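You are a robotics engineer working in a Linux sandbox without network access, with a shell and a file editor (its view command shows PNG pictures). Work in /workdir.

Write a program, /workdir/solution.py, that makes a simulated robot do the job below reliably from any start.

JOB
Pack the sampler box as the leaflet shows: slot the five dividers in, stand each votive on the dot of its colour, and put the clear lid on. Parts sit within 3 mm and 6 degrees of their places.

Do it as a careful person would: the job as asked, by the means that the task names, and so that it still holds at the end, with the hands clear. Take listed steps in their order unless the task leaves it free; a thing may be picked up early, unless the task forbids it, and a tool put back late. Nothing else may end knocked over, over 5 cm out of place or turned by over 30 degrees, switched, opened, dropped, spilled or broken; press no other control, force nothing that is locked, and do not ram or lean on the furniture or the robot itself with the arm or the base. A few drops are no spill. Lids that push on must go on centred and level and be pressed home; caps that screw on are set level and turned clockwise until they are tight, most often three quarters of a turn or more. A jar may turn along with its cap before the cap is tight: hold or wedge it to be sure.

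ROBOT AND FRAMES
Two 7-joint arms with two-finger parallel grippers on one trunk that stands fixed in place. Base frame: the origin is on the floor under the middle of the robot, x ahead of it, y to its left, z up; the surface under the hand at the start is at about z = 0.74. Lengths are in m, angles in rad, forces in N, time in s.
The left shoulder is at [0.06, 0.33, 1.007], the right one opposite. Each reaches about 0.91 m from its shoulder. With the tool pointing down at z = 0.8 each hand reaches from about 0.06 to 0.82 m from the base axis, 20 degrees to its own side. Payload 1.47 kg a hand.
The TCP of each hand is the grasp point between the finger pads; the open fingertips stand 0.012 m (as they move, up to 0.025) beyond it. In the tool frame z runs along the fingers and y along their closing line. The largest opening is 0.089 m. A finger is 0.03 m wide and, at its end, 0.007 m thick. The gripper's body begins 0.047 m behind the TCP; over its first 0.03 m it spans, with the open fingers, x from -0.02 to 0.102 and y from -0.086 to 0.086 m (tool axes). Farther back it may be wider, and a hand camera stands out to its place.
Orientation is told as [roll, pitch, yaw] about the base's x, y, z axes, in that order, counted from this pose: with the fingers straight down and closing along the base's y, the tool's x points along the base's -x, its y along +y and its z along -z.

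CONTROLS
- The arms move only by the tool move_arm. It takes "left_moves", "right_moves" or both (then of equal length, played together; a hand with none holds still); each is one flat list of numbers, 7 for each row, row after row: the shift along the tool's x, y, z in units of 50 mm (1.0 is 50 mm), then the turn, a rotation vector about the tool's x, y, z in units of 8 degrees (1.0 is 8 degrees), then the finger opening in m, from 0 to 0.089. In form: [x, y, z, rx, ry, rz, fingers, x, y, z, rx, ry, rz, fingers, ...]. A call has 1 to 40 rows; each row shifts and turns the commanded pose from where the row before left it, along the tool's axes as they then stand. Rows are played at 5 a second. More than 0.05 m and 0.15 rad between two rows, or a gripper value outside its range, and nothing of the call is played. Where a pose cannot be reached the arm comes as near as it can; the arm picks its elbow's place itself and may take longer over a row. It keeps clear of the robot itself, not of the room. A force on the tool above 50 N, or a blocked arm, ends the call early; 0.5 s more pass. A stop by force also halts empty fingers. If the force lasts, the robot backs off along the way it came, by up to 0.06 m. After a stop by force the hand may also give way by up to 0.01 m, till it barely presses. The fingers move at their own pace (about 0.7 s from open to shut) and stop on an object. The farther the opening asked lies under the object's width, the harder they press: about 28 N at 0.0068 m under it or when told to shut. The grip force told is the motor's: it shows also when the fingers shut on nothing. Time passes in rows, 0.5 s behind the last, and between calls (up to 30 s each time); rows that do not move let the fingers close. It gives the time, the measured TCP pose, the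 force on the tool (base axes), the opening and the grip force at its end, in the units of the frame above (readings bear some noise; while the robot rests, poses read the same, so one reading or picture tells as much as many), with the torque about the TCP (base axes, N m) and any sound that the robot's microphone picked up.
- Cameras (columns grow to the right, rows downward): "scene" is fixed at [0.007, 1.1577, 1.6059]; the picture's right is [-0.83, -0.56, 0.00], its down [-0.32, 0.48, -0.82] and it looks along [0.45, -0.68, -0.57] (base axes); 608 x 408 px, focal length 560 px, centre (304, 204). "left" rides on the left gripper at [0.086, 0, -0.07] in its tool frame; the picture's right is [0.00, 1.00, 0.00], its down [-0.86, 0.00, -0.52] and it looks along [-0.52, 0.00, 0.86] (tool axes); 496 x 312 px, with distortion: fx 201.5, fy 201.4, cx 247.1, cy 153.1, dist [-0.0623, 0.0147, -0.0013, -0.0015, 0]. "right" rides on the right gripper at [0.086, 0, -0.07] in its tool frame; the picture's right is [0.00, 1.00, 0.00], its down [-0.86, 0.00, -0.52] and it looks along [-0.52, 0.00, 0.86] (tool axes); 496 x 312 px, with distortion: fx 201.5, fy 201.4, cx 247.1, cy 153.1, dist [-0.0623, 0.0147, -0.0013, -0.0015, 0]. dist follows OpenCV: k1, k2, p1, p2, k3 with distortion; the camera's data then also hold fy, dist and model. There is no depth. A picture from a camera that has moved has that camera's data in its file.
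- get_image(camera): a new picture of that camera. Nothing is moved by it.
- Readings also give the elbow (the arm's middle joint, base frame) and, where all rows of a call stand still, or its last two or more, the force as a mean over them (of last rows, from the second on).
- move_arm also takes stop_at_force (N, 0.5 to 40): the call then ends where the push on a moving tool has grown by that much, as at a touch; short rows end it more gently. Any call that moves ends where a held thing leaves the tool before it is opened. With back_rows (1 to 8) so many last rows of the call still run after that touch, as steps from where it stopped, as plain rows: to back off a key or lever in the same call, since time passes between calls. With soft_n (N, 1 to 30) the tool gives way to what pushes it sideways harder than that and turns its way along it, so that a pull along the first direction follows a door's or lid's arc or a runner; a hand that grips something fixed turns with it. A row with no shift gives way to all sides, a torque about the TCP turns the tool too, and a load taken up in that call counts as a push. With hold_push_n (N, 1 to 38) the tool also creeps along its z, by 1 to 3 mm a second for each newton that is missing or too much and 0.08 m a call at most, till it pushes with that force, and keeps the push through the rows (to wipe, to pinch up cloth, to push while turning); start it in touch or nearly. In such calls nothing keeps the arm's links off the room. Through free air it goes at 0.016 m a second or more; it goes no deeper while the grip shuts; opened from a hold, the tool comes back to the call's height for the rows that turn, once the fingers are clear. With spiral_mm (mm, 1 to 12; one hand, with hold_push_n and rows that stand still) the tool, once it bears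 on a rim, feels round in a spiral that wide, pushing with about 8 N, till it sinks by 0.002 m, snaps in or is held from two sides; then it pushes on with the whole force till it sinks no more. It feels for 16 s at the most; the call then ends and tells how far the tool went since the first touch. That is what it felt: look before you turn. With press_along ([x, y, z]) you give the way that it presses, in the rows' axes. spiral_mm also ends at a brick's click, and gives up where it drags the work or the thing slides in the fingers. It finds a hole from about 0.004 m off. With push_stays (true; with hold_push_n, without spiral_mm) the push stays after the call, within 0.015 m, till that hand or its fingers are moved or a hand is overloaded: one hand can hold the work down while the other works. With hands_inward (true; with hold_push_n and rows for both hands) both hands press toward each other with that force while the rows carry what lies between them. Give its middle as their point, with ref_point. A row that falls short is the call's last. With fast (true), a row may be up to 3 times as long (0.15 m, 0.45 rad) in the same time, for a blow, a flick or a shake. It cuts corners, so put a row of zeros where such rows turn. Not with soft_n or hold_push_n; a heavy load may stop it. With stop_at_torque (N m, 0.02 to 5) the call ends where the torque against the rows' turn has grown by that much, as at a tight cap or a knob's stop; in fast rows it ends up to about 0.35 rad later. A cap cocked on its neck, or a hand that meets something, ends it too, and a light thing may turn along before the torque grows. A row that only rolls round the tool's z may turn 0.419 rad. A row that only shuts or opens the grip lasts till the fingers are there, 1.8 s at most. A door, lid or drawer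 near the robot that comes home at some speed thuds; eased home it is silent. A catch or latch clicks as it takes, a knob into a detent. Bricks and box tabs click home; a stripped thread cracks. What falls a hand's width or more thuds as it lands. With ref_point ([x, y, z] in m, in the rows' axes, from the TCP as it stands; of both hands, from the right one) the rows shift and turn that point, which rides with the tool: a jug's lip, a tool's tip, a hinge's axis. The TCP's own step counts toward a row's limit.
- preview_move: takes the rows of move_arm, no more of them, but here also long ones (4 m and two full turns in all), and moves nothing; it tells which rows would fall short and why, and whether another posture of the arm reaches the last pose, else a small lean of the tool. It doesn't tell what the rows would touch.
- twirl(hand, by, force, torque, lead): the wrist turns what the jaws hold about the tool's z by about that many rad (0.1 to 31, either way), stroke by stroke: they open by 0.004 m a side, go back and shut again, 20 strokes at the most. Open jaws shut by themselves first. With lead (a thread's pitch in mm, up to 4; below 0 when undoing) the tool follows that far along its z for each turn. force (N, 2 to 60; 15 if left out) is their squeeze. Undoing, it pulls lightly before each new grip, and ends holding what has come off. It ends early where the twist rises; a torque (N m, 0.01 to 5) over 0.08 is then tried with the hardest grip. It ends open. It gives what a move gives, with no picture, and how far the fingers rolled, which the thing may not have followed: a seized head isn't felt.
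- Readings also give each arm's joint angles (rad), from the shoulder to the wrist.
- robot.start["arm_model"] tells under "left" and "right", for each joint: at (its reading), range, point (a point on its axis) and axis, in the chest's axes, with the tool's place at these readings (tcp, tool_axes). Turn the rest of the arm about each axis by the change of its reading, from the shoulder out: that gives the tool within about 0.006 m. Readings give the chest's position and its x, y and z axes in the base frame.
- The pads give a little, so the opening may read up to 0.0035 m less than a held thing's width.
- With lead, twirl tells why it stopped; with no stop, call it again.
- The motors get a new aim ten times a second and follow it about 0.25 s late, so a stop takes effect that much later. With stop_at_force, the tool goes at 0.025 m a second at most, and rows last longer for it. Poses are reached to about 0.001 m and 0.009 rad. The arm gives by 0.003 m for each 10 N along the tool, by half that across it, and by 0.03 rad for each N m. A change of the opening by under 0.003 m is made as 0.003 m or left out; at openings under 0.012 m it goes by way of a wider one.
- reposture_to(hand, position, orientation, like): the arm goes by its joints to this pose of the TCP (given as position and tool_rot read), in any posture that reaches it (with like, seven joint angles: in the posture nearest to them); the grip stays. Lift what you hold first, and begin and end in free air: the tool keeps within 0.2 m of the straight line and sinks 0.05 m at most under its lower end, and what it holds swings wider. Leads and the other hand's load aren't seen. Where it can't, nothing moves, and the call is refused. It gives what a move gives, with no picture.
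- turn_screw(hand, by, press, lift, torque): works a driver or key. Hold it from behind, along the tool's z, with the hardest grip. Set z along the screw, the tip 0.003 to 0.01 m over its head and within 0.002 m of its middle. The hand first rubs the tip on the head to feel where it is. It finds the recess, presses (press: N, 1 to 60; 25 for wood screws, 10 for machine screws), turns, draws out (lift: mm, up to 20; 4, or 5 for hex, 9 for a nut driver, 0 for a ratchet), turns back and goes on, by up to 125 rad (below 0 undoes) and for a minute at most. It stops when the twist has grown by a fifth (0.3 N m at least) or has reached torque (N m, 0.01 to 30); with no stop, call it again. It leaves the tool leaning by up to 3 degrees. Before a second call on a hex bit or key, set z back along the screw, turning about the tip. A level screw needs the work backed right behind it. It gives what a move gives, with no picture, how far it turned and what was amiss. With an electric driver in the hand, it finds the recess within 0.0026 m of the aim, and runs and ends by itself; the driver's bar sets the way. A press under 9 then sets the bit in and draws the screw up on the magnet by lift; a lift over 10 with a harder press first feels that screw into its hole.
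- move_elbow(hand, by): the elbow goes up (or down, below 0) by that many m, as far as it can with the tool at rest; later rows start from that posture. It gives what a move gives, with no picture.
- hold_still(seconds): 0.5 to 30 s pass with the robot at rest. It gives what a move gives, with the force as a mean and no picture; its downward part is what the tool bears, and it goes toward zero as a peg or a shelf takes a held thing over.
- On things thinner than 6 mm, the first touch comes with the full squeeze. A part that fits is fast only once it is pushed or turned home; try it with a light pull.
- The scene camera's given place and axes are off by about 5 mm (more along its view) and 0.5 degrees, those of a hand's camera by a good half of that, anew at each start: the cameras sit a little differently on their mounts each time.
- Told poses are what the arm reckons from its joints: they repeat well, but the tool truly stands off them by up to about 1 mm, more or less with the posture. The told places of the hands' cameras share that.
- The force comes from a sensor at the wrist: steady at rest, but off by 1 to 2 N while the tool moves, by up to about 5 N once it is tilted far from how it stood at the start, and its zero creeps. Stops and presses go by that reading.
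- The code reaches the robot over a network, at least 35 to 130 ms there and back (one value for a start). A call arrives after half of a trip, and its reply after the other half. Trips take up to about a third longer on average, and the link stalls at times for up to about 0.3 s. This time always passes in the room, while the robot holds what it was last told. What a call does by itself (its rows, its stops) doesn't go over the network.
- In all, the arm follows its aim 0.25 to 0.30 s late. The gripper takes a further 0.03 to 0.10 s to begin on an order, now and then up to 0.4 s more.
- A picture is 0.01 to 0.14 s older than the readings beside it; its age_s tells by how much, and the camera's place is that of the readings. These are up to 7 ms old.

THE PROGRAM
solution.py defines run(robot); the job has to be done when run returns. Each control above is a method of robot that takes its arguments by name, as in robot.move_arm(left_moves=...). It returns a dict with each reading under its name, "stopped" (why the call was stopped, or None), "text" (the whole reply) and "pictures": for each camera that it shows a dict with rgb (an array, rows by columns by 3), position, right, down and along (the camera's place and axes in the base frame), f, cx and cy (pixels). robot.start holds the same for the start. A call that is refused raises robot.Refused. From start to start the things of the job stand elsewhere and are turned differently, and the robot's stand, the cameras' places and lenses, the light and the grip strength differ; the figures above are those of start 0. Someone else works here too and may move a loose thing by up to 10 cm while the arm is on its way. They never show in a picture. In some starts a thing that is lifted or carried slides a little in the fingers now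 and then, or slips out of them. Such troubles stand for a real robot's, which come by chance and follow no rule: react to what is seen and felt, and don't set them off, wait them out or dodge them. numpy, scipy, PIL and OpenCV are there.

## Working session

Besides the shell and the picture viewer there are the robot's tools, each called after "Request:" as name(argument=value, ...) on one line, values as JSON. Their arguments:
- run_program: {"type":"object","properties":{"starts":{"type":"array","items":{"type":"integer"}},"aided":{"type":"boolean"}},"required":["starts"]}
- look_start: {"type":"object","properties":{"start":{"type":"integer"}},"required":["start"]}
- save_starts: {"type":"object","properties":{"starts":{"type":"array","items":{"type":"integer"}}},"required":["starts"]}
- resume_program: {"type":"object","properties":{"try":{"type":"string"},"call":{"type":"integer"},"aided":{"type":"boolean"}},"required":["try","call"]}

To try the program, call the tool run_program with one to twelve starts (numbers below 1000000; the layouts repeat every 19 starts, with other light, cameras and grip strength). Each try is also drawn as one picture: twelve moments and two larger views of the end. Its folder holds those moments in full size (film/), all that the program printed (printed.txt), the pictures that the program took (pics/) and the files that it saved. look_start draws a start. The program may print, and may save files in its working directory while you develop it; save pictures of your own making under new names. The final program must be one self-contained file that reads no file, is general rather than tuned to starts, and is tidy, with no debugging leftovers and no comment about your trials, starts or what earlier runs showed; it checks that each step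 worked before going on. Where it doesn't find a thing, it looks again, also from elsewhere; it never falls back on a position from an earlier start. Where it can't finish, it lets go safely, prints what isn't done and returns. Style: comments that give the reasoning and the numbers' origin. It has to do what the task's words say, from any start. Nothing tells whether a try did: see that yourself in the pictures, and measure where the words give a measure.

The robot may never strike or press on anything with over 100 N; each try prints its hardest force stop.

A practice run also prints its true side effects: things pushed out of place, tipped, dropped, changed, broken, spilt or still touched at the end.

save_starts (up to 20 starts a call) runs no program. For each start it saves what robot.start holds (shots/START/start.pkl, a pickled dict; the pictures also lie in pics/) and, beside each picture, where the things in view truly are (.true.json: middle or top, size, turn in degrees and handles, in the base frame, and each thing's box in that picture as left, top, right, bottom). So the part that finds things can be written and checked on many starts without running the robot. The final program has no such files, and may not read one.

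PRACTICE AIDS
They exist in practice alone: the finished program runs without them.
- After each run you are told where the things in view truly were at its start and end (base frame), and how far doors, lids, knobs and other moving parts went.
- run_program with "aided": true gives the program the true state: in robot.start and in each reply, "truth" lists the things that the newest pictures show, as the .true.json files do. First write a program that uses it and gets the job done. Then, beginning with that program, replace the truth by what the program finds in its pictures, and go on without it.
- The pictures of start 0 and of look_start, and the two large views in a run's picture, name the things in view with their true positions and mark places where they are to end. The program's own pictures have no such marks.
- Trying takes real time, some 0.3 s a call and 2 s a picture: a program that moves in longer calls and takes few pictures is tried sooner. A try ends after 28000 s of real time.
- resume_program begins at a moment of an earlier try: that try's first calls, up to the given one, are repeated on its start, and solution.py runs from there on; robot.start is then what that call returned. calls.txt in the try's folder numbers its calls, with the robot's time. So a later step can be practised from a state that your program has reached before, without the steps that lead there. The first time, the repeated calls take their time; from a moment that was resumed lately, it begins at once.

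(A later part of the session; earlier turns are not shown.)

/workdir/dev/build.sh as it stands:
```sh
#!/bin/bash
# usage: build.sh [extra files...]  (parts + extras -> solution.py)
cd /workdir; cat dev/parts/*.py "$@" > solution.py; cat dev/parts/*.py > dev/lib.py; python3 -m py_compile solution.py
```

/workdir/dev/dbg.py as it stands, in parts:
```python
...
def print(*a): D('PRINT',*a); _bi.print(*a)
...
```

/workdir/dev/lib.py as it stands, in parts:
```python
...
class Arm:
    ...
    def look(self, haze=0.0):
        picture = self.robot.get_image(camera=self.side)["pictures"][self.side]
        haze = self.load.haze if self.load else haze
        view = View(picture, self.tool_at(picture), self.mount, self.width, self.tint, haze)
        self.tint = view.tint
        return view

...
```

Request:
run_program(starts=[500,501,502,503,504,505,506,507,508,509])

```text
start 500: the program ran to its end; ended at 824 s after 400 calls; force stops 0; side effects: none; picture: runs/047_start500/film.png
truly, at the start (base frame, m): sampler box middle [0.626, 0.035, 0.757], turned -94.0 degrees; long divider middle [0.67, -0.228, 0.762], turned -90.0 degrees; long divider middle [0.639, -0.228, 0.762], turned -90.0 degrees; short divider middle [0.608, -0.228, 0.762], turned -90.0 degrees; short divider middle [0.577, -0.228, 0.762], turned -90.0 degrees; short divider middle [0.546, -0.227, 0.762], turned -90.0 degrees; votive middle [0.626, 0.37, 0.773], turned -90.0 degrees; votive middle [0.693, 0.236, 0.773], turned -90.0 degrees; votive middle [0.559, 0.303, 0.773], turned -90.0 degrees; votive middle [0.693, 0.37, 0.773], turned -90.0 degrees; votive middle [0.779, 0.24, 0.773], turned -116.0 degrees; votive middle [0.626, 0.303, 0.773], turned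 -90.0 degrees; votive middle [0.817, 0.474, 0.765], turned 143.0 degrees; votive middle [0.559, 0.236, 0.773], turned -90.0 degrees; votive middle [0.693, 0.303, 0.773], turned -90.0 degrees; votive middle [0.559, 0.37, 0.773], turned -90.0 degrees
truly, at the end (base frame, m): sampler box middle [0.626, 0.036, 0.757], turned -93.0 degrees; long divider middle [0.6, 0.037, 0.761], turned 87.0 degrees; long divider middle [0.652, 0.034, 0.761], turned 87.0 degrees; short divider middle [0.629, 0.088, 0.761], turned -4.0 degrees; short divider middle [0.627, 0.036, 0.761], turned -3.0 degrees; short divider middle [0.624, -0.016, 0.761], turned -3.0 degrees; votive middle [0.57, -0.04, 0.772], turned -115.0 degrees; votive middle [0.68, 0.058, 0.772], turned -131.0 degrees; votive middle [0.676, 0.005, 0.772], turned 169.0 degrees; votive middle [0.579, 0.117, 0.772], turned -141.0 degrees; votive middle [0.632, 0.113, 0.772], turned -155.0 degrees; votive middle [0.625, 0.009, 0.772], turned -132.0 degrees; votive middle [0.628, 0.061, 0.772], turned 78.0 degrees; votive middle [0.622, -0.043, 0.772], turned -114.0 degrees; votive middle [0.674, -0.046, 0.772], turned -120.0 degrees; votive middle [0.576, 0.064, 0.772], turned -141.0 degrees
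stand votive 6 (white) on its dot: the fingers did not find the part
The box is packed and closed.

start 501: the program ran to its end; ended at 880 s after 413 calls; force stops 0; side effects: none; picture: runs/047_start501/film.png
truly, at the start (base frame, m): sampler box middle [0.584, 0.034, 0.757], turned -176.0 degrees; long divider middle [0.669, -0.223, 0.762], turned -90.0 degrees; long divider middle [0.638, -0.223, 0.762], turned -90.0 degrees; short divider middle [0.607, -0.223, 0.762], turned -90.0 degrees; short divider middle [0.576, -0.223, 0.762], turned -90.0 degrees; short divider middle [0.545, -0.223, 0.762], turned -90.0 degrees; votive middle [0.627, 0.37, 0.773], turned -90.0 degrees; votive middle [0.694, 0.236, 0.773], turned -90.0 degrees; votive middle [0.56, 0.303, 0.773], turned -90.0 degrees; votive middle [0.694, 0.37, 0.773], turned -90.0 degrees; votive middle [0.818, 0.232, 0.769], turned 0.0 degrees; votive middle [0.627, 0.303, 0.773], turned -90.0 degrees; votive middle [0.793, 0.327, 0.773], turned 38.0 degrees; votive middle [0.56, 0.236, 0.773], turned -90.0 degrees; votive middle [0.694, 0.303, 0.773], turned -90.0 degrees; votive middle [0.56, 0.37, 0.773], turned -90.0 degrees
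truly, at the end (base frame, m): sampler box middle [0.585, 0.034, 0.757], turned -176.0 degrees; long divider middle [0.583, 0.06, 0.761], turned 4.0 degrees; long divider middle [0.587, 0.008, 0.761], turned 4.0 degrees; short divider middle [0.637, 0.038, 0.761], turned -86.0 degrees; short divider middle [0.585, 0.035, 0.761], turned 94.0 degrees; short divider middle [0.533, 0.03, 0.761], turned 94.0 degrees; votive middle [0.666, -0.013, 0.772], turned -120.0 degrees; votive middle [0.555, 0.083, 0.772], turned -14.0 degrees; votive middle [0.563, -0.02, 0.772], turned -117.0 degrees; votive middle [0.66, 0.091, 0.772], turned -135.0 degrees; votive middle [0.663, 0.038, 0.772], turned -122.0 degrees; votive middle [0.559, 0.031, 0.772], turned 144.0 degrees; votive middle [0.611, 0.036, 0.772], turned -91.0 degrees; votive middle [0.507, 0.028, 0.772], turned -123.0 degrees; votive middle [0.511, -0.024, 0.772], turned -99.0 degrees; votive middle [0.607, 0.087, 0.772], turned -45.0 degrees
The box is packed and closed.

start 502: the program ran to its end; ended at 874 s after 398 calls; force stops 0; side effects: none; picture: runs/047_start502/film.png
truly, at the start (base frame, m): sampler box middle [0.555, -0.045, 0.757], turned -79.0 degrees; long divider middle [0.619, -0.323, 0.762], turned -90.0 degrees; long divider middle [0.588, -0.323, 0.762], turned -90.0 degrees; short divider middle [0.557, -0.323, 0.762], turned -90.0 degrees; short divider middle [0.526, -0.323, 0.762], turned -90.0 degrees; short divider middle [0.495, -0.323, 0.762], turned -90.0 degrees; votive middle [0.576, 0.27, 0.773], turned -90.0 degrees; votive middle [0.646, 0.126, 0.773], turned 96.0 degrees; votive middle [0.509, 0.203, 0.773], turned -90.0 degrees; votive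 middle [0.643, 0.27, 0.773], turned -90.0 degrees; votive middle [0.71, 0.136, 0.773], turned -90.0 degrees; votive middle [0.576, 0.203, 0.773], turned -90.0 degrees; votive middle [0.74, 0.296, 0.773], turned -81.0 degrees; votive middle [0.509, 0.136, 0.773], turned -90.0 degrees; votive middle [0.643, 0.203, 0.773], turned -90.0 degrees; votive middle [0.509, 0.27, 0.773], turned -90.0 degrees
truly, at the end (base frame, m): sampler box middle [0.556, -0.045, 0.757], turned -79.0 degrees; long divider middle [0.53, -0.049, 0.761], turned 101.0 degrees; long divider middle [0.582, -0.04, 0.761], turned 101.0 degrees; short divider middle [0.547, 0.007, 0.761], turned 11.0 degrees; short divider middle [0.556, -0.044, 0.761], turned 11.0 degrees; short divider middle [0.566, -0.096, 0.761], turned 11.0 degrees; votive middle [0.519, -0.131, 0.772], turned -111.0 degrees; votive middle [0.602, -0.009, 0.772], turned 75.0 degrees; votive middle [0.611, -0.061, 0.772], turned -124.0 degrees; votive middle [0.491, 0.022, 0.772], turned -24.0 degrees; votive middle [0.542, 0.032, 0.772], turned -15.0 degrees; votive middle [0.561, -0.069, 0.772], turned -22.0 degrees; votive middle [0.55, -0.019, 0.772], turned -113.0 degrees; votive middle [0.57, -0.12, 0.772], turned -91.0 degrees; votive middle [0.622, -0.112, 0.772], turned -96.0 degrees; votive middle [0.5, -0.028, 0.772], turned -114.0 degrees
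The box is packed and closed.

start 503: the program ran to its end; ended at 820 s after 403 calls; force stops 0; side effects: none; picture: runs/047_start503/film.png
truly, at the start (base frame, m): sampler box middle [0.58, -0.055, 0.757], turned 163.0 degrees; long divider middle [0.62, -0.364, 0.762], turned -102.0 degrees; long divider middle [0.589, -0.358, 0.762], turned -102.0 degrees; short divider middle [0.559, -0.351, 0.762], turned -102.0 degrees; short divider middle [0.529, -0.345, 0.762], turned -102.0 degrees; short divider middle [0.498, -0.338, 0.762], turned -102.0 degrees; votive middle [0.577, 0.27, 0.773], turned -90.0 degrees; votive middle [0.697, 0.348, 0.765], turned 74.0 degrees; votive middle [0.51, 0.203, 0.773], turned -90.0 degrees; votive middle [0.644, 0.27, 0.773], turned -90.0 degrees; votive middle [0.711, 0.136, 0.773], turned -90.0 degrees; votive middle [0.577, 0.203, 0.773], turned -90.0 degrees; votive middle [0.858, 0.298, 0.765], turned 168.0 degrees; votive middle [0.51, 0.136, 0.773], turned -90.0 degrees; votive middle [0.644, 0.203, 0.773], turned -90.0 degrees; votive middle [0.51, 0.27, 0.773], turned -90.0 degrees
truly, at the end (base frame, m): sampler box middle [0.581, -0.055, 0.757], turned 163.0 degrees; long divider middle [0.574, -0.08, 0.761], turned -16.0 degrees; long divider middle [0.588, -0.03, 0.761], turned -16.0 degrees; short divider middle [0.531, -0.041, 0.761], turned 73.0 degrees; short divider middle [0.581, -0.055, 0.761], turned 74.0 degrees; short divider middle [0.631, -0.069, 0.761], turned 73.0 degrees; votive middle [0.522, 0.017, 0.772], turned -110.0 degrees; votive middle [0.591, -0.111, 0.772], turned -73.0 degrees; votive middle [0.62, -0.013, 0.772], turned -93.0 degrees; votive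 middle [0.492, -0.083, 0.772], turned -57.0 degrees; votive middle [0.655, -0.079, 0.772], turned -153.0 degrees; votive middle [0.606, -0.064, 0.772], turned -141.0 degrees; votive middle [0.556, -0.048, 0.772], turned 102.0 degrees; votive middle [0.506, -0.034, 0.772], turned 144.0 degrees; votive middle [0.671, -0.027, 0.772], turned -108.0 degrees; votive middle [0.541, -0.096, 0.772], turned -49.0 degrees
The box is packed and closed.

start 504: the program ran to its end; ended at 921 s after 448 calls; force stops 0; side effects: none; picture: runs/047_start504/film.png
truly, at the start (base frame, m): sampler box middle [0.522, -0.132, 0.757], turned 3.0 degrees; long divider middle [0.619, -0.373, 0.762], turned -90.0 degrees; long divider middle [0.588, -0.373, 0.762], turned -90.0 degrees; short divider middle [0.557, -0.373, 0.762], turned -90.0 degrees; short divider middle [0.526, -0.373, 0.762], turned -90.0 degrees; short divider middle [0.495, -0.373, 0.762], turned -90.0 degrees; votive middle [0.576, 0.22, 0.773], turned -90.0 degrees; votive middle [0.643, 0.086, 0.773], turned -90.0 degrees; votive middle [0.509, 0.153, 0.773], turned -90.0 degrees; votive middle [0.643, 0.22, 0.773], turned -90.0 degrees; votive middle [0.701, 0.068, 0.773], turned 90.0 degrees; votive middle [0.576, 0.153, 0.773], turned -90.0 degrees; votive middle [0.87, 0.295, 0.765], turned 122.0 degrees; votive middle [0.509, 0.086, 0.773], turned -90.0 degrees; votive middle [0.643, 0.153, 0.773], turned -90.0 degrees; votive middle [0.509, 0.22, 0.773], turned -90.0 degrees
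truly, at the end (base frame, m): sampler box middle [0.523, -0.131, 0.757], turned 3.0 degrees; long divider middle [0.522, -0.105, 0.761], turned 3.0 degrees; long divider middle [0.524, -0.157, 0.761], turned 3.0 degrees; short divider middle [0.575, -0.128, 0.761], turned -87.0 degrees; short divider middle [0.523, -0.131, 0.761], turned -87.0 degrees; short divider middle [0.471, -0.133, 0.761], turned -87.0 degrees; votive middle [0.442, -0.083, 0.772], turned -133.0 degrees; votive middle [0.551, -0.181, 0.772], turned -63.0 degrees; votive middle [0.499, -0.184, 0.772], turned -102.0 degrees; votive middle [0.598, -0.076, 0.772], turned 150.0 degrees; votive middle [0.601, -0.128, 0.772], turned 80.0 degrees; votive middle [0.497, -0.133, 0.772], turned -15.0 degrees; votive middle [0.548, -0.13, 0.772], turned 68.0 degrees; votive middle [0.445, -0.135, 0.772], turned -103.0 degrees; votive middle [0.447, -0.187, 0.772], turned -126.0 degrees; votive middle [0.545, -0.078, 0.772], turned 153.0 degrees
The box is packed and closed.

start 505: the program ran to its end; ended at 811 s after 398 calls; force stops 0; side effects: none; picture: runs/047_start505/film.png
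truly, at the start (base frame, m): sampler box middle [0.558, -0.056, 0.757], turned -90.0 degrees; long divider middle [0.619, -0.323, 0.762], turned -90.0 degrees; long divider middle [0.588, -0.323, 0.762], turned -90.0 degrees; short divider middle [0.557, -0.323, 0.762], turned -90.0 degrees; short divider middle [0.526, -0.323, 0.762], turned -90.0 degrees; short divider middle [0.495, -0.323, 0.762], turned -90.0 degrees; votive middle [0.576, 0.27, 0.773], turned -90.0 degrees; votive middle [0.658, 0.344, 0.765], turned -76.0 degrees; votive middle [0.509, 0.203, 0.773], turned -90.0 degrees; votive middle [0.643, 0.27, 0.773], turned -90.0 degrees; votive middle [0.71, 0.136, 0.773], turned -90.0 degrees; votive middle [0.576, 0.203, 0.773], turned -90.0 degrees; votive middle [0.805, 0.355, 0.765], turned -18.0 degrees; votive middle [0.509, 0.136, 0.773], turned -90.0 degrees; votive middle [0.643, 0.203, 0.773], turned -90.0 degrees; votive middle [0.509, 0.27, 0.773], turned -90.0 degrees
truly, at the end (base frame, m): sampler box middle [0.558, -0.056, 0.757], turned -90.0 degrees; long divider middle [0.532, -0.056, 0.761], turned -90.0 degrees; long divider middle [0.584, -0.056, 0.761], turned -90.0 degrees; short divider middle [0.557, -0.004, 0.761], turned 0.0 degrees; short divider middle [0.558, -0.056, 0.761], turned 0.0 degrees; short divider middle [0.558, -0.108, 0.761], turned 0.0 degrees; votive middle [0.506, -0.136, 0.772], turned -123.0 degrees; votive middle [0.506, -0.084, 0.772], turned -121.0 degrees; votive middle [0.61, -0.083, 0.772], turned -127.0 degrees; votive middle [0.505, 0.021, 0.772], turned -129.0 degrees; votive middle [0.557, 0.021, 0.772], turned 150.0 degrees; votive middle [0.558, -0.084, 0.772], turned -123.0 degrees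; votive middle [0.558, -0.031, 0.772], turned -63.0 degrees; votive middle [0.559, -0.135, 0.772], turned -108.0 degrees; votive middle [0.612, -0.135, 0.772], turned -108.0 degrees; votive middle [0.505, -0.031, 0.772], turned -123.0 degrees
The box is packed and closed.

start 506: the program ran to its end; ended at 975 s after 452 calls; force stops 0; side effects: none; picture: runs/047_start506/film.png
truly, at the start (base frame, m): sampler box middle [0.596, -0.088, 0.757], turned -10.0 degrees; long divider middle [0.669, -0.373, 0.762], turned -90.0 degrees; long divider middle [0.638, -0.373, 0.762], turned -90.0 degrees; short divider middle [0.607, -0.373, 0.762], turned -90.0 degrees; short divider middle [0.576, -0.373, 0.762], turned -90.0 degrees; short divider middle [0.545, -0.373, 0.762], turned -90.0 degrees; votive middle [0.626, 0.22, 0.773], turned -90.0 degrees; votive middle [0.732, 0.073, 0.773], turned 5.0 degrees; votive middle [0.559, 0.153, 0.773], turned -90.0 degrees; votive middle [0.693, 0.22, 0.773], turned -90.0 degrees; votive middle [0.877, 0.268, 0.765], turned 13.0 degrees; votive middle [0.626, 0.153, 0.773], turned -90.0 degrees; votive middle [0.769, 0.335, 0.765], turned 81.0 degrees; votive middle [0.559, 0.086, 0.773], turned -90.0 degrees; votive middle [0.693, 0.153, 0.773], turned -90.0 degrees; votive middle [0.559, 0.22, 0.773], turned -90.0 degrees
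truly, at the end (base frame, m): sampler box middle [0.596, -0.087, 0.757], turned -10.0 degrees; long divider middle [0.591, -0.112, 0.761], turned -10.0 degrees; long divider middle [0.601, -0.061, 0.761], turned -10.0 degrees; short divider middle [0.545, -0.078, 0.761], turned 80.0 degrees; short divider middle [0.596, -0.087, 0.761], turned 80.0 degrees; short divider middle [0.647, -0.096, 0.761], turned 80.0 degrees; votive middle [0.528, -0.023, 0.772], turned -114.0 degrees; votive middle [0.613, -0.144, 0.772], turned -31.0 degrees; votive middle [0.63, -0.042, 0.772], turned -103.0 degrees; votive middle [0.511, -0.125, 0.772], turned -45.0 degrees; votive middle [0.519, -0.073, 0.772], turned 125.0 degrees; votive middle [0.622, -0.093, 0.772], turned -132.0 degrees; votive middle [0.571, -0.083, 0.772], turned 117.0 degrees; votive middle [0.672, -0.101, 0.772], turned -85.0 degrees; votive middle [0.682, -0.051, 0.772], turned -100.0 degrees; votive middle [0.562, -0.134, 0.772], turned -42.0 degrees
stand votive 3 (yellow) on its dot: the fingers did not find the part
The box is packed and closed.

start 507: the program ran to its end; ended at 780 s after 385 calls; force stops 0; side effects: none; picture: runs/047_start507/film.png
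truly, at the start (base frame, m): sampler box middle [0.497, 0.058, 0.757], turned 163.0 degrees; long divider middle [0.619, -0.223, 0.762], turned -90.0 degrees; long divider middle [0.588, -0.223, 0.762], turned -90.0 degrees; short divider middle [0.557, -0.223, 0.762], turned -90.0 degrees; short divider middle [0.526, -0.223, 0.762], turned -90.0 degrees; short divider middle [0.495, -0.223, 0.762], turned -90.0 degrees; votive middle [0.576, 0.37, 0.773], turned -90.0 degrees; votive middle [0.643, 0.236, 0.773], turned -90.0 degrees; votive middle [0.509, 0.303, 0.773], turned -90.0 degrees; votive middle [0.643, 0.37, 0.773], turned -90.0 degrees; votive middle [0.726, 0.22, 0.773], turned 131.0 degrees; votive middle [0.576, 0.303, 0.773], turned -90.0 degrees; votive middle [0.654, 0.455, 0.765], turned 70.0 degrees; votive middle [0.509, 0.236, 0.773], turned -90.0 degrees; votive middle [0.643, 0.303, 0.773], turned -90.0 degrees; votive middle [0.509, 0.37, 0.773], turned -90.0 degrees
truly, at the end (base frame, m): sampler box middle [0.498, 0.059, 0.757], turned 163.0 degrees; long divider middle [0.49, 0.034, 0.761], turned -17.0 degrees; long divider middle [0.505, 0.084, 0.761], turned -17.0 degrees; short divider middle [0.448, 0.074, 0.761], turned 73.0 degrees; short divider middle [0.498, 0.059, 0.761], turned 73.0 degrees; short divider middle [0.548, 0.044, 0.761], turned 73.0 degrees; votive middle [0.44, 0.131, 0.772], turned -95.0 degrees; votive middle [0.509, 0.001, 0.772], turned -54.0 degrees; votive middle [0.538, 0.101, 0.772], turned -114.0 degrees; votive middle [0.408, 0.031, 0.772], turned -66.0 degrees; votive middle [0.424, 0.081, 0.772], turned 168.0 degrees; votive middle [0.524, 0.05, 0.772], turned 171.0 degrees; votive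 middle [0.474, 0.066, 0.772], turned 87.0 degrees; votive middle [0.573, 0.036, 0.772], turned -144.0 degrees; votive middle [0.587, 0.085, 0.772], turned -108.0 degrees; votive middle [0.459, 0.017, 0.772], turned -21.0 degrees
stand votive 4 (red) on its dot: the fingers met something on the way down
The box is packed and closed.

start 508: the program ran to its end; ended at 1024 s after 503 calls; force stops 0; side effects: none; picture: runs/047_start508/film.png
truly, at the start (base frame, m): sampler box middle [0.612, -0.098, 0.757], turned -81.0 degrees; long divider middle [0.719, -0.373, 0.762], turned -90.0 degrees; long divider middle [0.688, -0.373, 0.762], turned -90.0 degrees; short divider middle [0.657, -0.373, 0.762], turned -90.0 degrees; short divider middle [0.626, -0.373, 0.762], turned -90.0 degrees; short divider middle [0.595, -0.373, 0.762], turned -90.0 degrees; votive middle [0.676, 0.22, 0.773], turned -90.0 degrees; votive middle [0.904, 0.276, 0.765], turned 71.0 degrees; votive middle [0.609, 0.153, 0.773], turned -90.0 degrees; votive middle [0.743, 0.22, 0.773], turned -90.0 degrees; votive middle [0.76, 0.059, 0.773], turned 158.0 degrees; votive middle [0.676, 0.153, 0.773], turned -90.0 degrees; votive middle [0.654, 0.34, 0.765], turned 9.0 degrees; votive middle [0.609, 0.086, 0.773], turned -90.0 degrees; votive middle [0.743, 0.153, 0.773], turned -90.0 degrees; votive middle [0.609, 0.22, 0.773], turned -90.0 degrees
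truly, at the end (base frame, m): sampler box middle [0.612, -0.098, 0.757], turned -81.0 degrees; long divider middle [0.587, -0.102, 0.761], turned 99.0 degrees; long divider middle [0.638, -0.094, 0.761], turned 99.0 degrees; short divider middle [0.612, -0.098, 0.761], turned 9.0 degrees; short divider middle [0.62, -0.149, 0.761], turned 9.0 degrees; short divider middle [0.605, -0.046, 0.761], turned 8.0 degrees; votive middle [0.374, 0.024, 0.765], turned -96.0 degrees; votive middle [0.659, -0.065, 0.772], turned 18.0 degrees; votive middle [0.668, -0.116, 0.772], turned -143.0 degrees; votive middle [0.675, -0.166, 0.772], turned -151.0 degrees; votive middle [0.76, 0.059, 0.773], turned 158.0 degrees; votive middle [0.676, 0.153, 0.773], turned -90.0 degrees; votive middle [0.654, 0.34, 0.765], turned 9.0 degrees; votive middle [0.609, 0.086, 0.773], turned -90.0 degrees; votive middle [0.399, 0.148, 0.765], turned -90.0 degrees; votive middle [0.609, 0.22, 0.773], turned -90.0 degrees
stand votive 4 (red) on its dot: the votive is no longer where it was
stand votive 4 (red) on its dot: the votive met something on the way down
stand votive 4 (red) on its dot: the votive met something on the way down
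stand votive 4 (red) on its dot: the votive met something on the way down
stand votive 4 (red) on its dot: the votive met something on the way down
stand votive 4 (red) on its dot: the votive met something on the way down
stand votive 4 (red) on its dot: the votive met something on the way down
stand votive 4 (red) on its dot: the votive met something on the way down
stand votive 4 (red) on its dot: the votive met something on the way down
Not finished: could not stand votive 4 (red) on its dot. Dividers in: 5 of 5; votives on their dots: 3 of 12; lid not on.

start 509: the program ran to its end; ended at 786 s after 389 calls; force stops 0; side effects: none; picture: runs/047_start509/film.png
truly, at the start (base frame, m): sampler box middle [0.552, -0.137, 0.757], turned 177.0 degrees; long divider middle [0.669, -0.423, 0.762], turned -90.0 degrees; long divider middle [0.638, -0.423, 0.762], turned -90.0 degrees; short divider middle [0.607, -0.423, 0.762], turned -90.0 degrees; short divider middle [0.576, -0.423, 0.762], turned -90.0 degrees; short divider middle [0.545, -0.423, 0.762], turned -90.0 degrees; votive middle [0.626, 0.17, 0.773], turned -90.0 degrees; votive middle [0.693, 0.036, 0.773], turned -90.0 degrees; votive middle [0.559, 0.103, 0.773], turned -90.0 degrees; votive middle [0.693, 0.17, 0.773], turned -90.0 degrees; votive middle [0.76, 0.057, 0.773], turned 54.0 degrees; votive middle [0.626, 0.103, 0.773], turned -90.0 degrees; votive middle [0.666, 0.29, 0.765], turned 32.0 degrees; votive middle [0.559, 0.036, 0.773], turned -90.0 degrees; votive middle [0.693, 0.103, 0.773], turned -90.0 degrees; votive middle [0.559, 0.17, 0.773], turned -90.0 degrees
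truly, at the end (base frame, m): sampler box middle [0.549, -0.137, 0.757], turned 177.0 degrees; long divider middle [0.548, -0.163, 0.761], turned -3.0 degrees; long divider middle [0.551, -0.111, 0.761], turned -3.0 degrees; short divider middle [0.497, -0.133, 0.761], turned -93.0 degrees; short divider middle [0.549, -0.137, 0.761], turned -93.0 degrees; short divider middle [0.601, -0.14, 0.761], turned -93.0 degrees; votive middle [0.476, -0.082, 0.772], turned -118.0 degrees; votive middle [0.527, -0.085, 0.772], turned -75.0 degrees; votive middle [0.579, -0.087, 0.772], turned -99.0 degrees; votive middle [0.468, -0.184, 0.772], turned -127.0 degrees; votive middle [0.471, -0.133, 0.772], turned 122.0 degrees; votive middle [0.576, -0.139, 0.772], turned -117.0 degrees; votive middle [0.523, -0.136, 0.772], turned 79.0 degrees; votive middle [0.628, -0.143, 0.772], turned -123.0 degrees; votive middle [0.63, -0.091, 0.772], turned -112.0 degrees; votive middle [0.52, -0.188, 0.772], turned -120.0 degrees
slot in divider 2: the right arm: stopped in row 6 (right hand): the held thing left the tool; the commanded pose is now the measured one
The box is packed and closed.
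```

```bash
cd /workdir; md5sum solution.py; ls runs/047_start508 runs/047_start508/film | head -40; ls runs/047_start508/pics | wc -l; sed -n 1,3p runs/047_start508/calls.txt | cut -c1-250; grep -n "stop" runs/047_start508/calls.txt | sed -n 1,60p | cut -c1-200
```

```text
eb74eda6737ab694cd067e485da38a53  solution.py
runs/047_start508:
calls.txt
film
film.png
pics
printed.txt
solution.py

runs/047_start508/film:
00_0s.png
01_43s.png
02_87s.png
03_117s.png
04_169s.png
05_241s.png
06_346s.png
07_483s.png
08_665s.png
09_780s.png
10_918s.png
11_1024s.png
278
1 3.0 s reposture_to
2 6.5 s reposture_to
3 10.8 s move_arm
```

View /workdir/runs/047_start508/film.png

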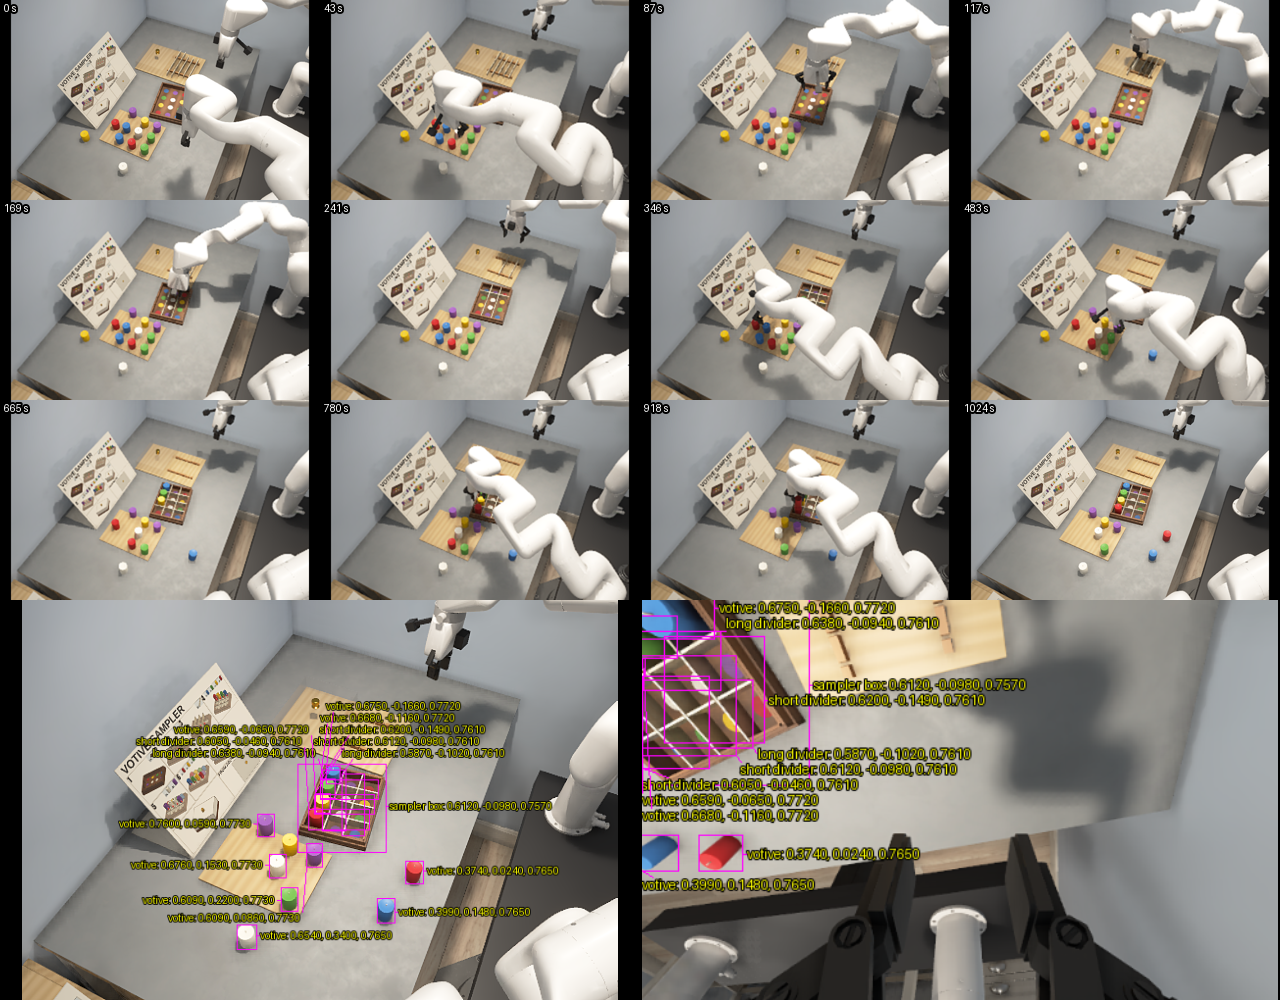

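```bash
cd /workdir/runs/047_start508; awk '$2>590 && $2<790' calls.txt | awk '{printf "%s:%s:%s ", $1,$2,$4} END {print ""}' | sed 's/move_arm/m/g; s/get_image/IMG/g'; ls pics | grep png | sed -n 70,115p | tr '\n' ' '; cat pics/$(ls pics | grep json | sed -n 80p)
```

```text
266:591.6:m 267:591.7:IMG 268:593.5:m 269:595.8:m 270:597.0:m 271:598.7:m 272:606.0:m 273:607.2:reposture_to 274:612.0:m 275:612.2:IMG 276:619.2:m 277:620.1:reposture_to 278:625.5:m 279:625.6:IMG 280:626.9:m 281:628.3:m 282:631.2:m 283:632.6:m 284:634.6:m 285:636.0:move_elbow 286:638.1:m 287:640.4:m 288:640.5:IMG 289:641.8:m 290:642.0:IMG 291:644.9:m 292:649.0:m 293:650.2:m 294:652.3:m 295:652.4:IMG 296:655.6:move_elbow 297:661.3:m 298:665.2:reposture_to 299:671.0:m 300:671.1:IMG 301:672.4:m 302:673.7:m 303:676.5:m 304:678.3:m 305:680.4:m 306:681.8:m 307:681.9:IMG 308:684.6:m 309:684.7:IMG 310:686.1:m 311:690.1:m 312:691.3:m 313:693.4:m 314:693.5:IMG 315:697.3:m 316:697.5:IMG 317:698.7:m 318:699.9:m 319:702.9:m 320:704.1:m 321:706.2:m 322:708.6:m 323:708.7:IMG 324:710.2:m 325:710.3:IMG 326:711.8:m 327:715.5:m 328:716.8:m 329:718.9:m 330:719.0:IMG 331:720.8:move_elbow 332:724.7:m 333:724.8:IMG 334:726.1:m 335:727.3:m 336:730.2:m 337:731.4:m 338:733.5:m 339:736.9:m 340:737.0:IMG 341:738.7:m 342:738.8:IMG 343:740.2:m 344:744.2:m 345:745.5:m 346:747.5:m 347:747.6:IMG 348:753.9:m 349:754.0:IMG 350:755.5:m 351:756.7:m 352:759.4:m 353:760.6:m 354:762.9:m 355:764.4:m 356:764.5:IMG 357:766.1:m 358:766.2:IMG 359:767.8:m 360:771.8:m 361:773.0:m 362:775.1:m 363:775.2:IMG 364:780.2:m 365:780.3:IMG 366:781.4:m 367:786.8:m 368:786.9:IMG 369:788.3:m 370:789.8:m 
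250_left.png 253_left.png 258_left.png 260_left.png 267_left.png 269_left.png 275_left.png 279_right.png 287_right.png 289_right.png 294_right.png 298_left.png 301_left.png 303_left.png 310_left.png 319_left.png 323_left.png 333_left.png 335_left.png 340_left.png 346_left.png 353_left.png 355_left.png 360_left.png 362_left.png 370_left.png 372_left.png 377_left.png 380_left.png 387_left.png 389_left.png 395_left.png 397_left.png 404_left.png 406_left.png 411_left.png 414_left.png 417_left.png 424_left.png 426_left.png 428_left.png 434_left.png 437_left.png 444_left.png 446_left.png 452_left.png {"position": [0.7314, -0.1732, 0.9544], "right": [-0.6757, -0.7373, 0.0017], "down": [-0.6294, 0.578, 0.5194], "along": [-0.3839, 0.3498, -0.8545], "f": 201.5, "cx": 247.1, "cy": 153.1, "fy": 201.4, "dist": [-0.0623, 0.0147, -0.0013, -0.0015, 0], "model": "radial", "age_s": 0.032}
```

```bash
cd /workdir/runs/047_start508; python3 - <<'E'
import cv2,numpy as np,glob
fs=sorted(glob.glob('pics/*.png'))
fs=[f for f in fs if 298<=int(f[5:8])<=420]
print(len(fs))
ims=[]
for f in fs[:28]:
    im=cv2.resize(cv2.imread(f),None,fx=0.8,fy=0.8,interpolation=cv2.INTER_AREA); cv2.putText(im,f[5:8],(5,20),0,0.7,(0,255,255),2); ims.append(im)
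while len(ims)%4: ims.append(ims[0]*0)
cv2.imwrite('/workdir/v/a.png',np.vstack([np.hstack(ims[i:i+4]) for i in range(0,len(ims),4)]))
E
```

```text
27
```

View /workdir/v/a.png

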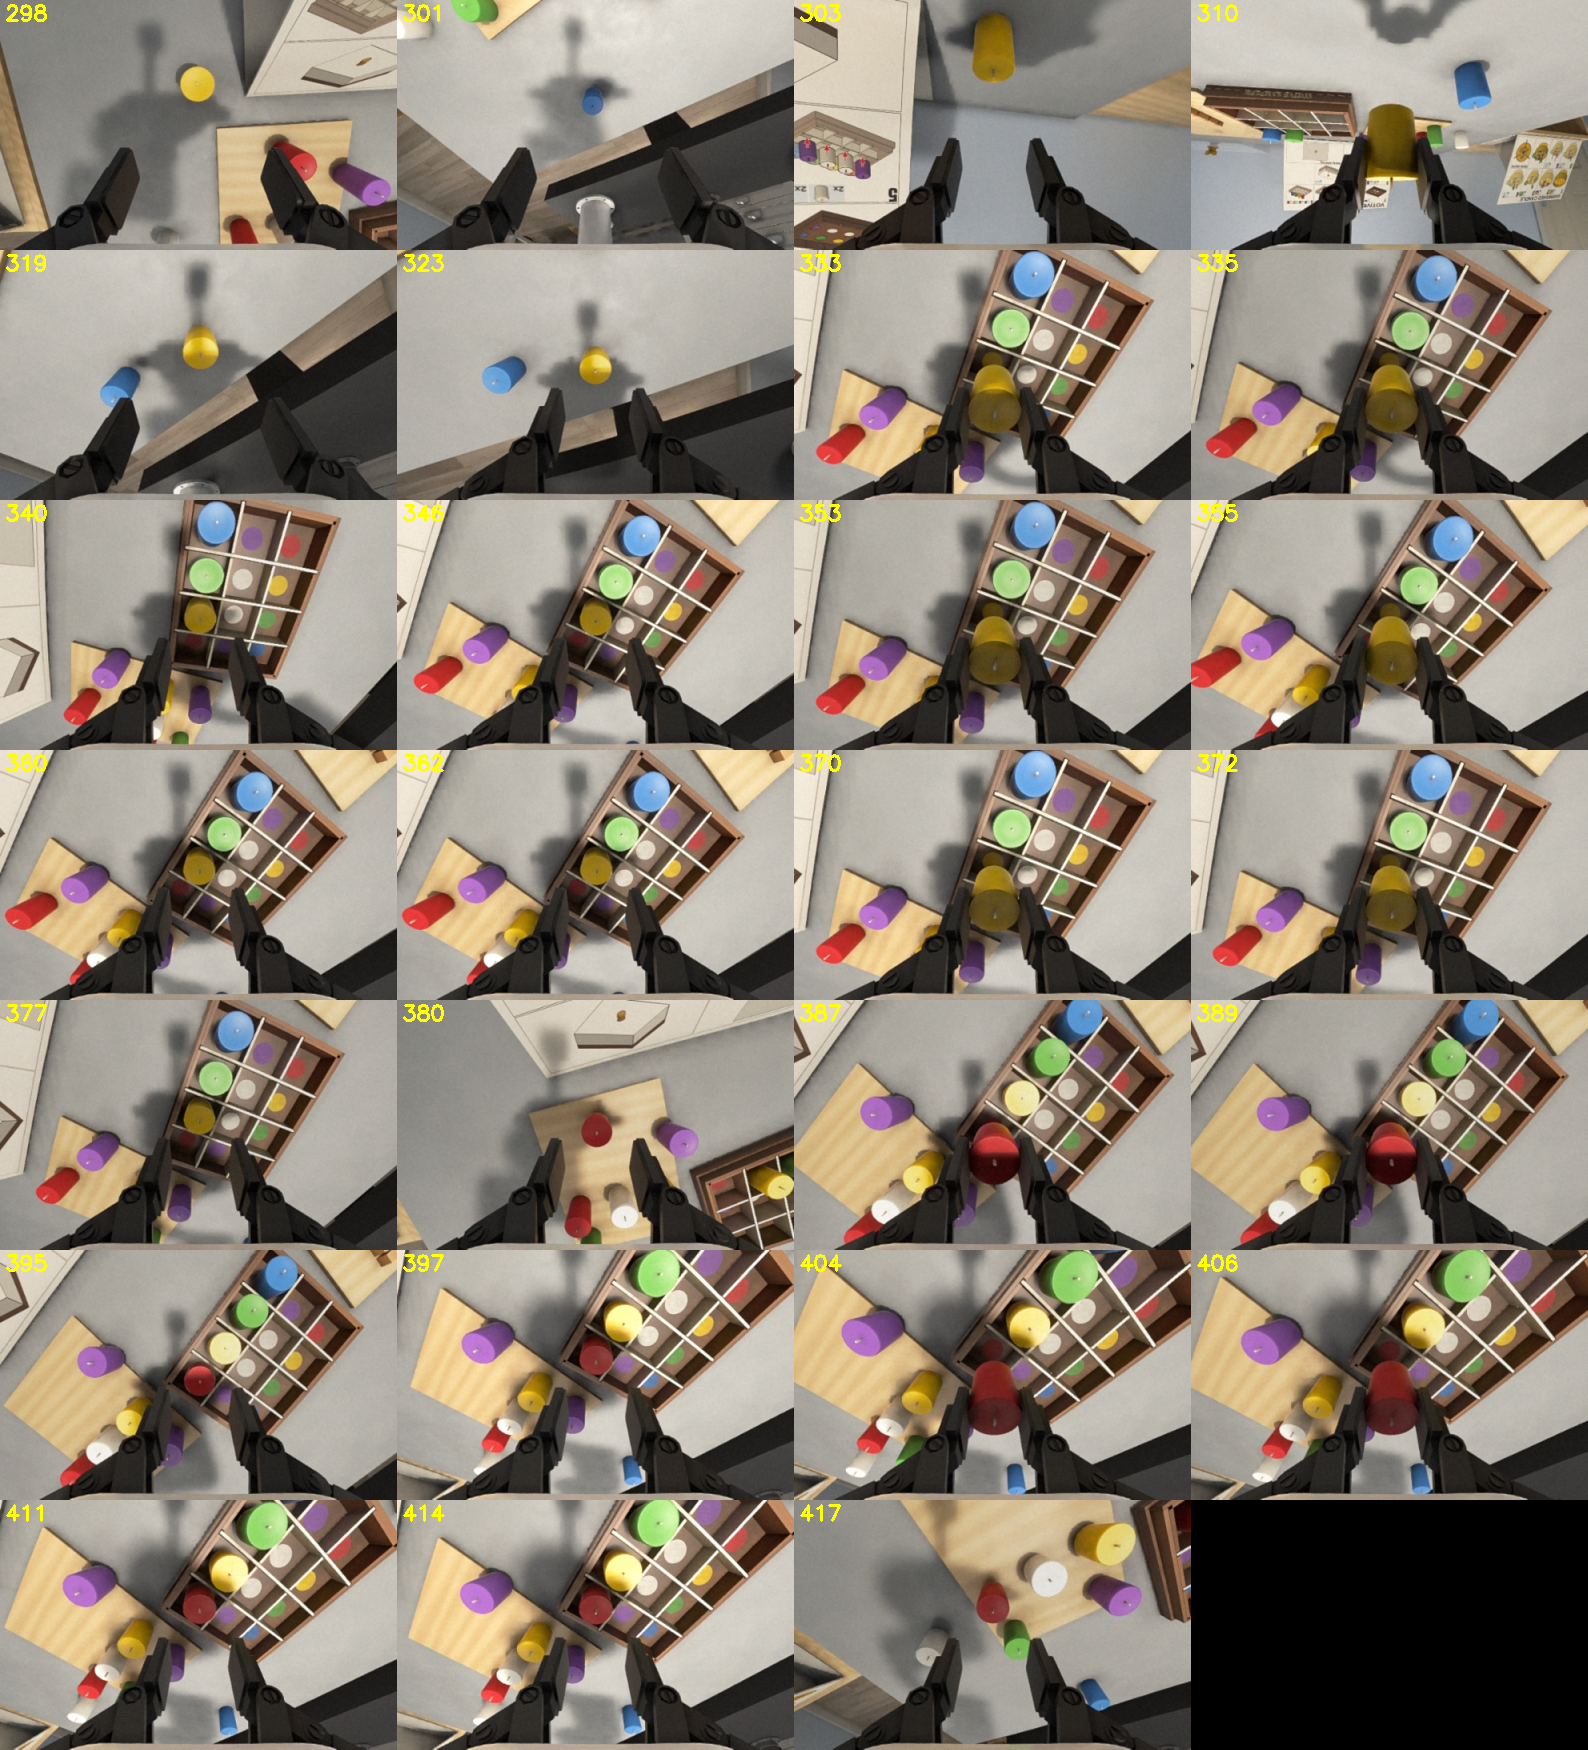

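```bash
cd /workdir/dev; ./build.sh dev/dbg.py
```

```text
(no output)
```

Request:
run_program(starts=[508], aided=true)

```text
start 508: the program ran to its end; ended at 918 s after 465 calls; force stops 0; side effects: none; picture: runs/048_start508/film.png
truly, at the start (base frame, m): sampler box middle [0.612, -0.098, 0.757], turned -81.0 degrees; long divider middle [0.719, -0.373, 0.762], turned -90.0 degrees; long divider middle [0.688, -0.373, 0.762], turned -90.0 degrees; short divider middle [0.657, -0.373, 0.762], turned -90.0 degrees; short divider middle [0.626, -0.373, 0.762], turned -90.0 degrees; short divider middle [0.595, -0.373, 0.762], turned -90.0 degrees; votive middle [0.676, 0.22, 0.773], turned -90.0 degrees; votive middle [0.904, 0.276, 0.765], turned 71.0 degrees; votive middle [0.609, 0.153, 0.773], turned -90.0 degrees; votive middle [0.743, 0.22, 0.773], turned -90.0 degrees; votive middle [0.76, 0.059, 0.773], turned 158.0 degrees; votive middle [0.676, 0.153, 0.773], turned -90.0 degrees; votive middle [0.654, 0.34, 0.765], turned 9.0 degrees; votive middle [0.609, 0.086, 0.773], turned -90.0 degrees; votive middle [0.743, 0.153, 0.773], turned -90.0 degrees; votive middle [0.609, 0.22, 0.773], turned -90.0 degrees
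truly, at the end (base frame, m): sampler box middle [0.612, -0.098, 0.757], turned -81.0 degrees; long divider middle [0.586, -0.102, 0.761], turned 99.0 degrees; long divider middle [0.638, -0.094, 0.761], turned 99.0 degrees; short divider middle [0.62, -0.15, 0.761], turned 9.0 degrees; short divider middle [0.612, -0.098, 0.761], turned 9.0 degrees; short divider middle [0.604, -0.046, 0.761], turned 9.0 degrees; votive middle [0.674, 0.218, 0.773], turned -83.0 degrees; votive middle [0.904, 0.276, 0.765], turned 71.0 degrees; votive middle [0.668, -0.115, 0.772], turned -91.0 degrees; votive middle [0.676, -0.167, 0.772], turned -153.0 degrees; votive middle [0.76, 0.059, 0.773], turned 158.0 degrees; votive middle [0.676, 0.153, 0.773], turned -90.0 degrees; votive middle [0.654, 0.34, 0.765], turned 9.0 degrees; votive middle [0.609, 0.086, 0.773], turned -90.0 degrees; votive middle [0.399, 0.147, 0.765], turned -90.0 degrees; votive middle [0.609, 0.22, 0.773], turned -90.0 degrees
slot in divider 5: the right arm: stopped in row 6 (right hand): the held thing left the tool; the commanded pose is now the measured one
stand votive 4 (red) on its dot: the votive is no longer where it was
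stand votive 4 (red) on its dot: the votive met something on the way down
stand votive 4 (red) on its dot: the votive met something on the way down
stand votive 4 (red) on its dot: the votive met something on the way down
stand votive 4 (red) on its dot: the votive met something on the way down
stand votive 4 (red) on its dot: the votive met something on the way down
stand votive 4 (red) on its dot: the votive met something on the way down
Not finished: could not stand votive 4 (red) on its dot. Dividers in: 5 of 5; votives on their dots: 3 of 12; lid not on.
```

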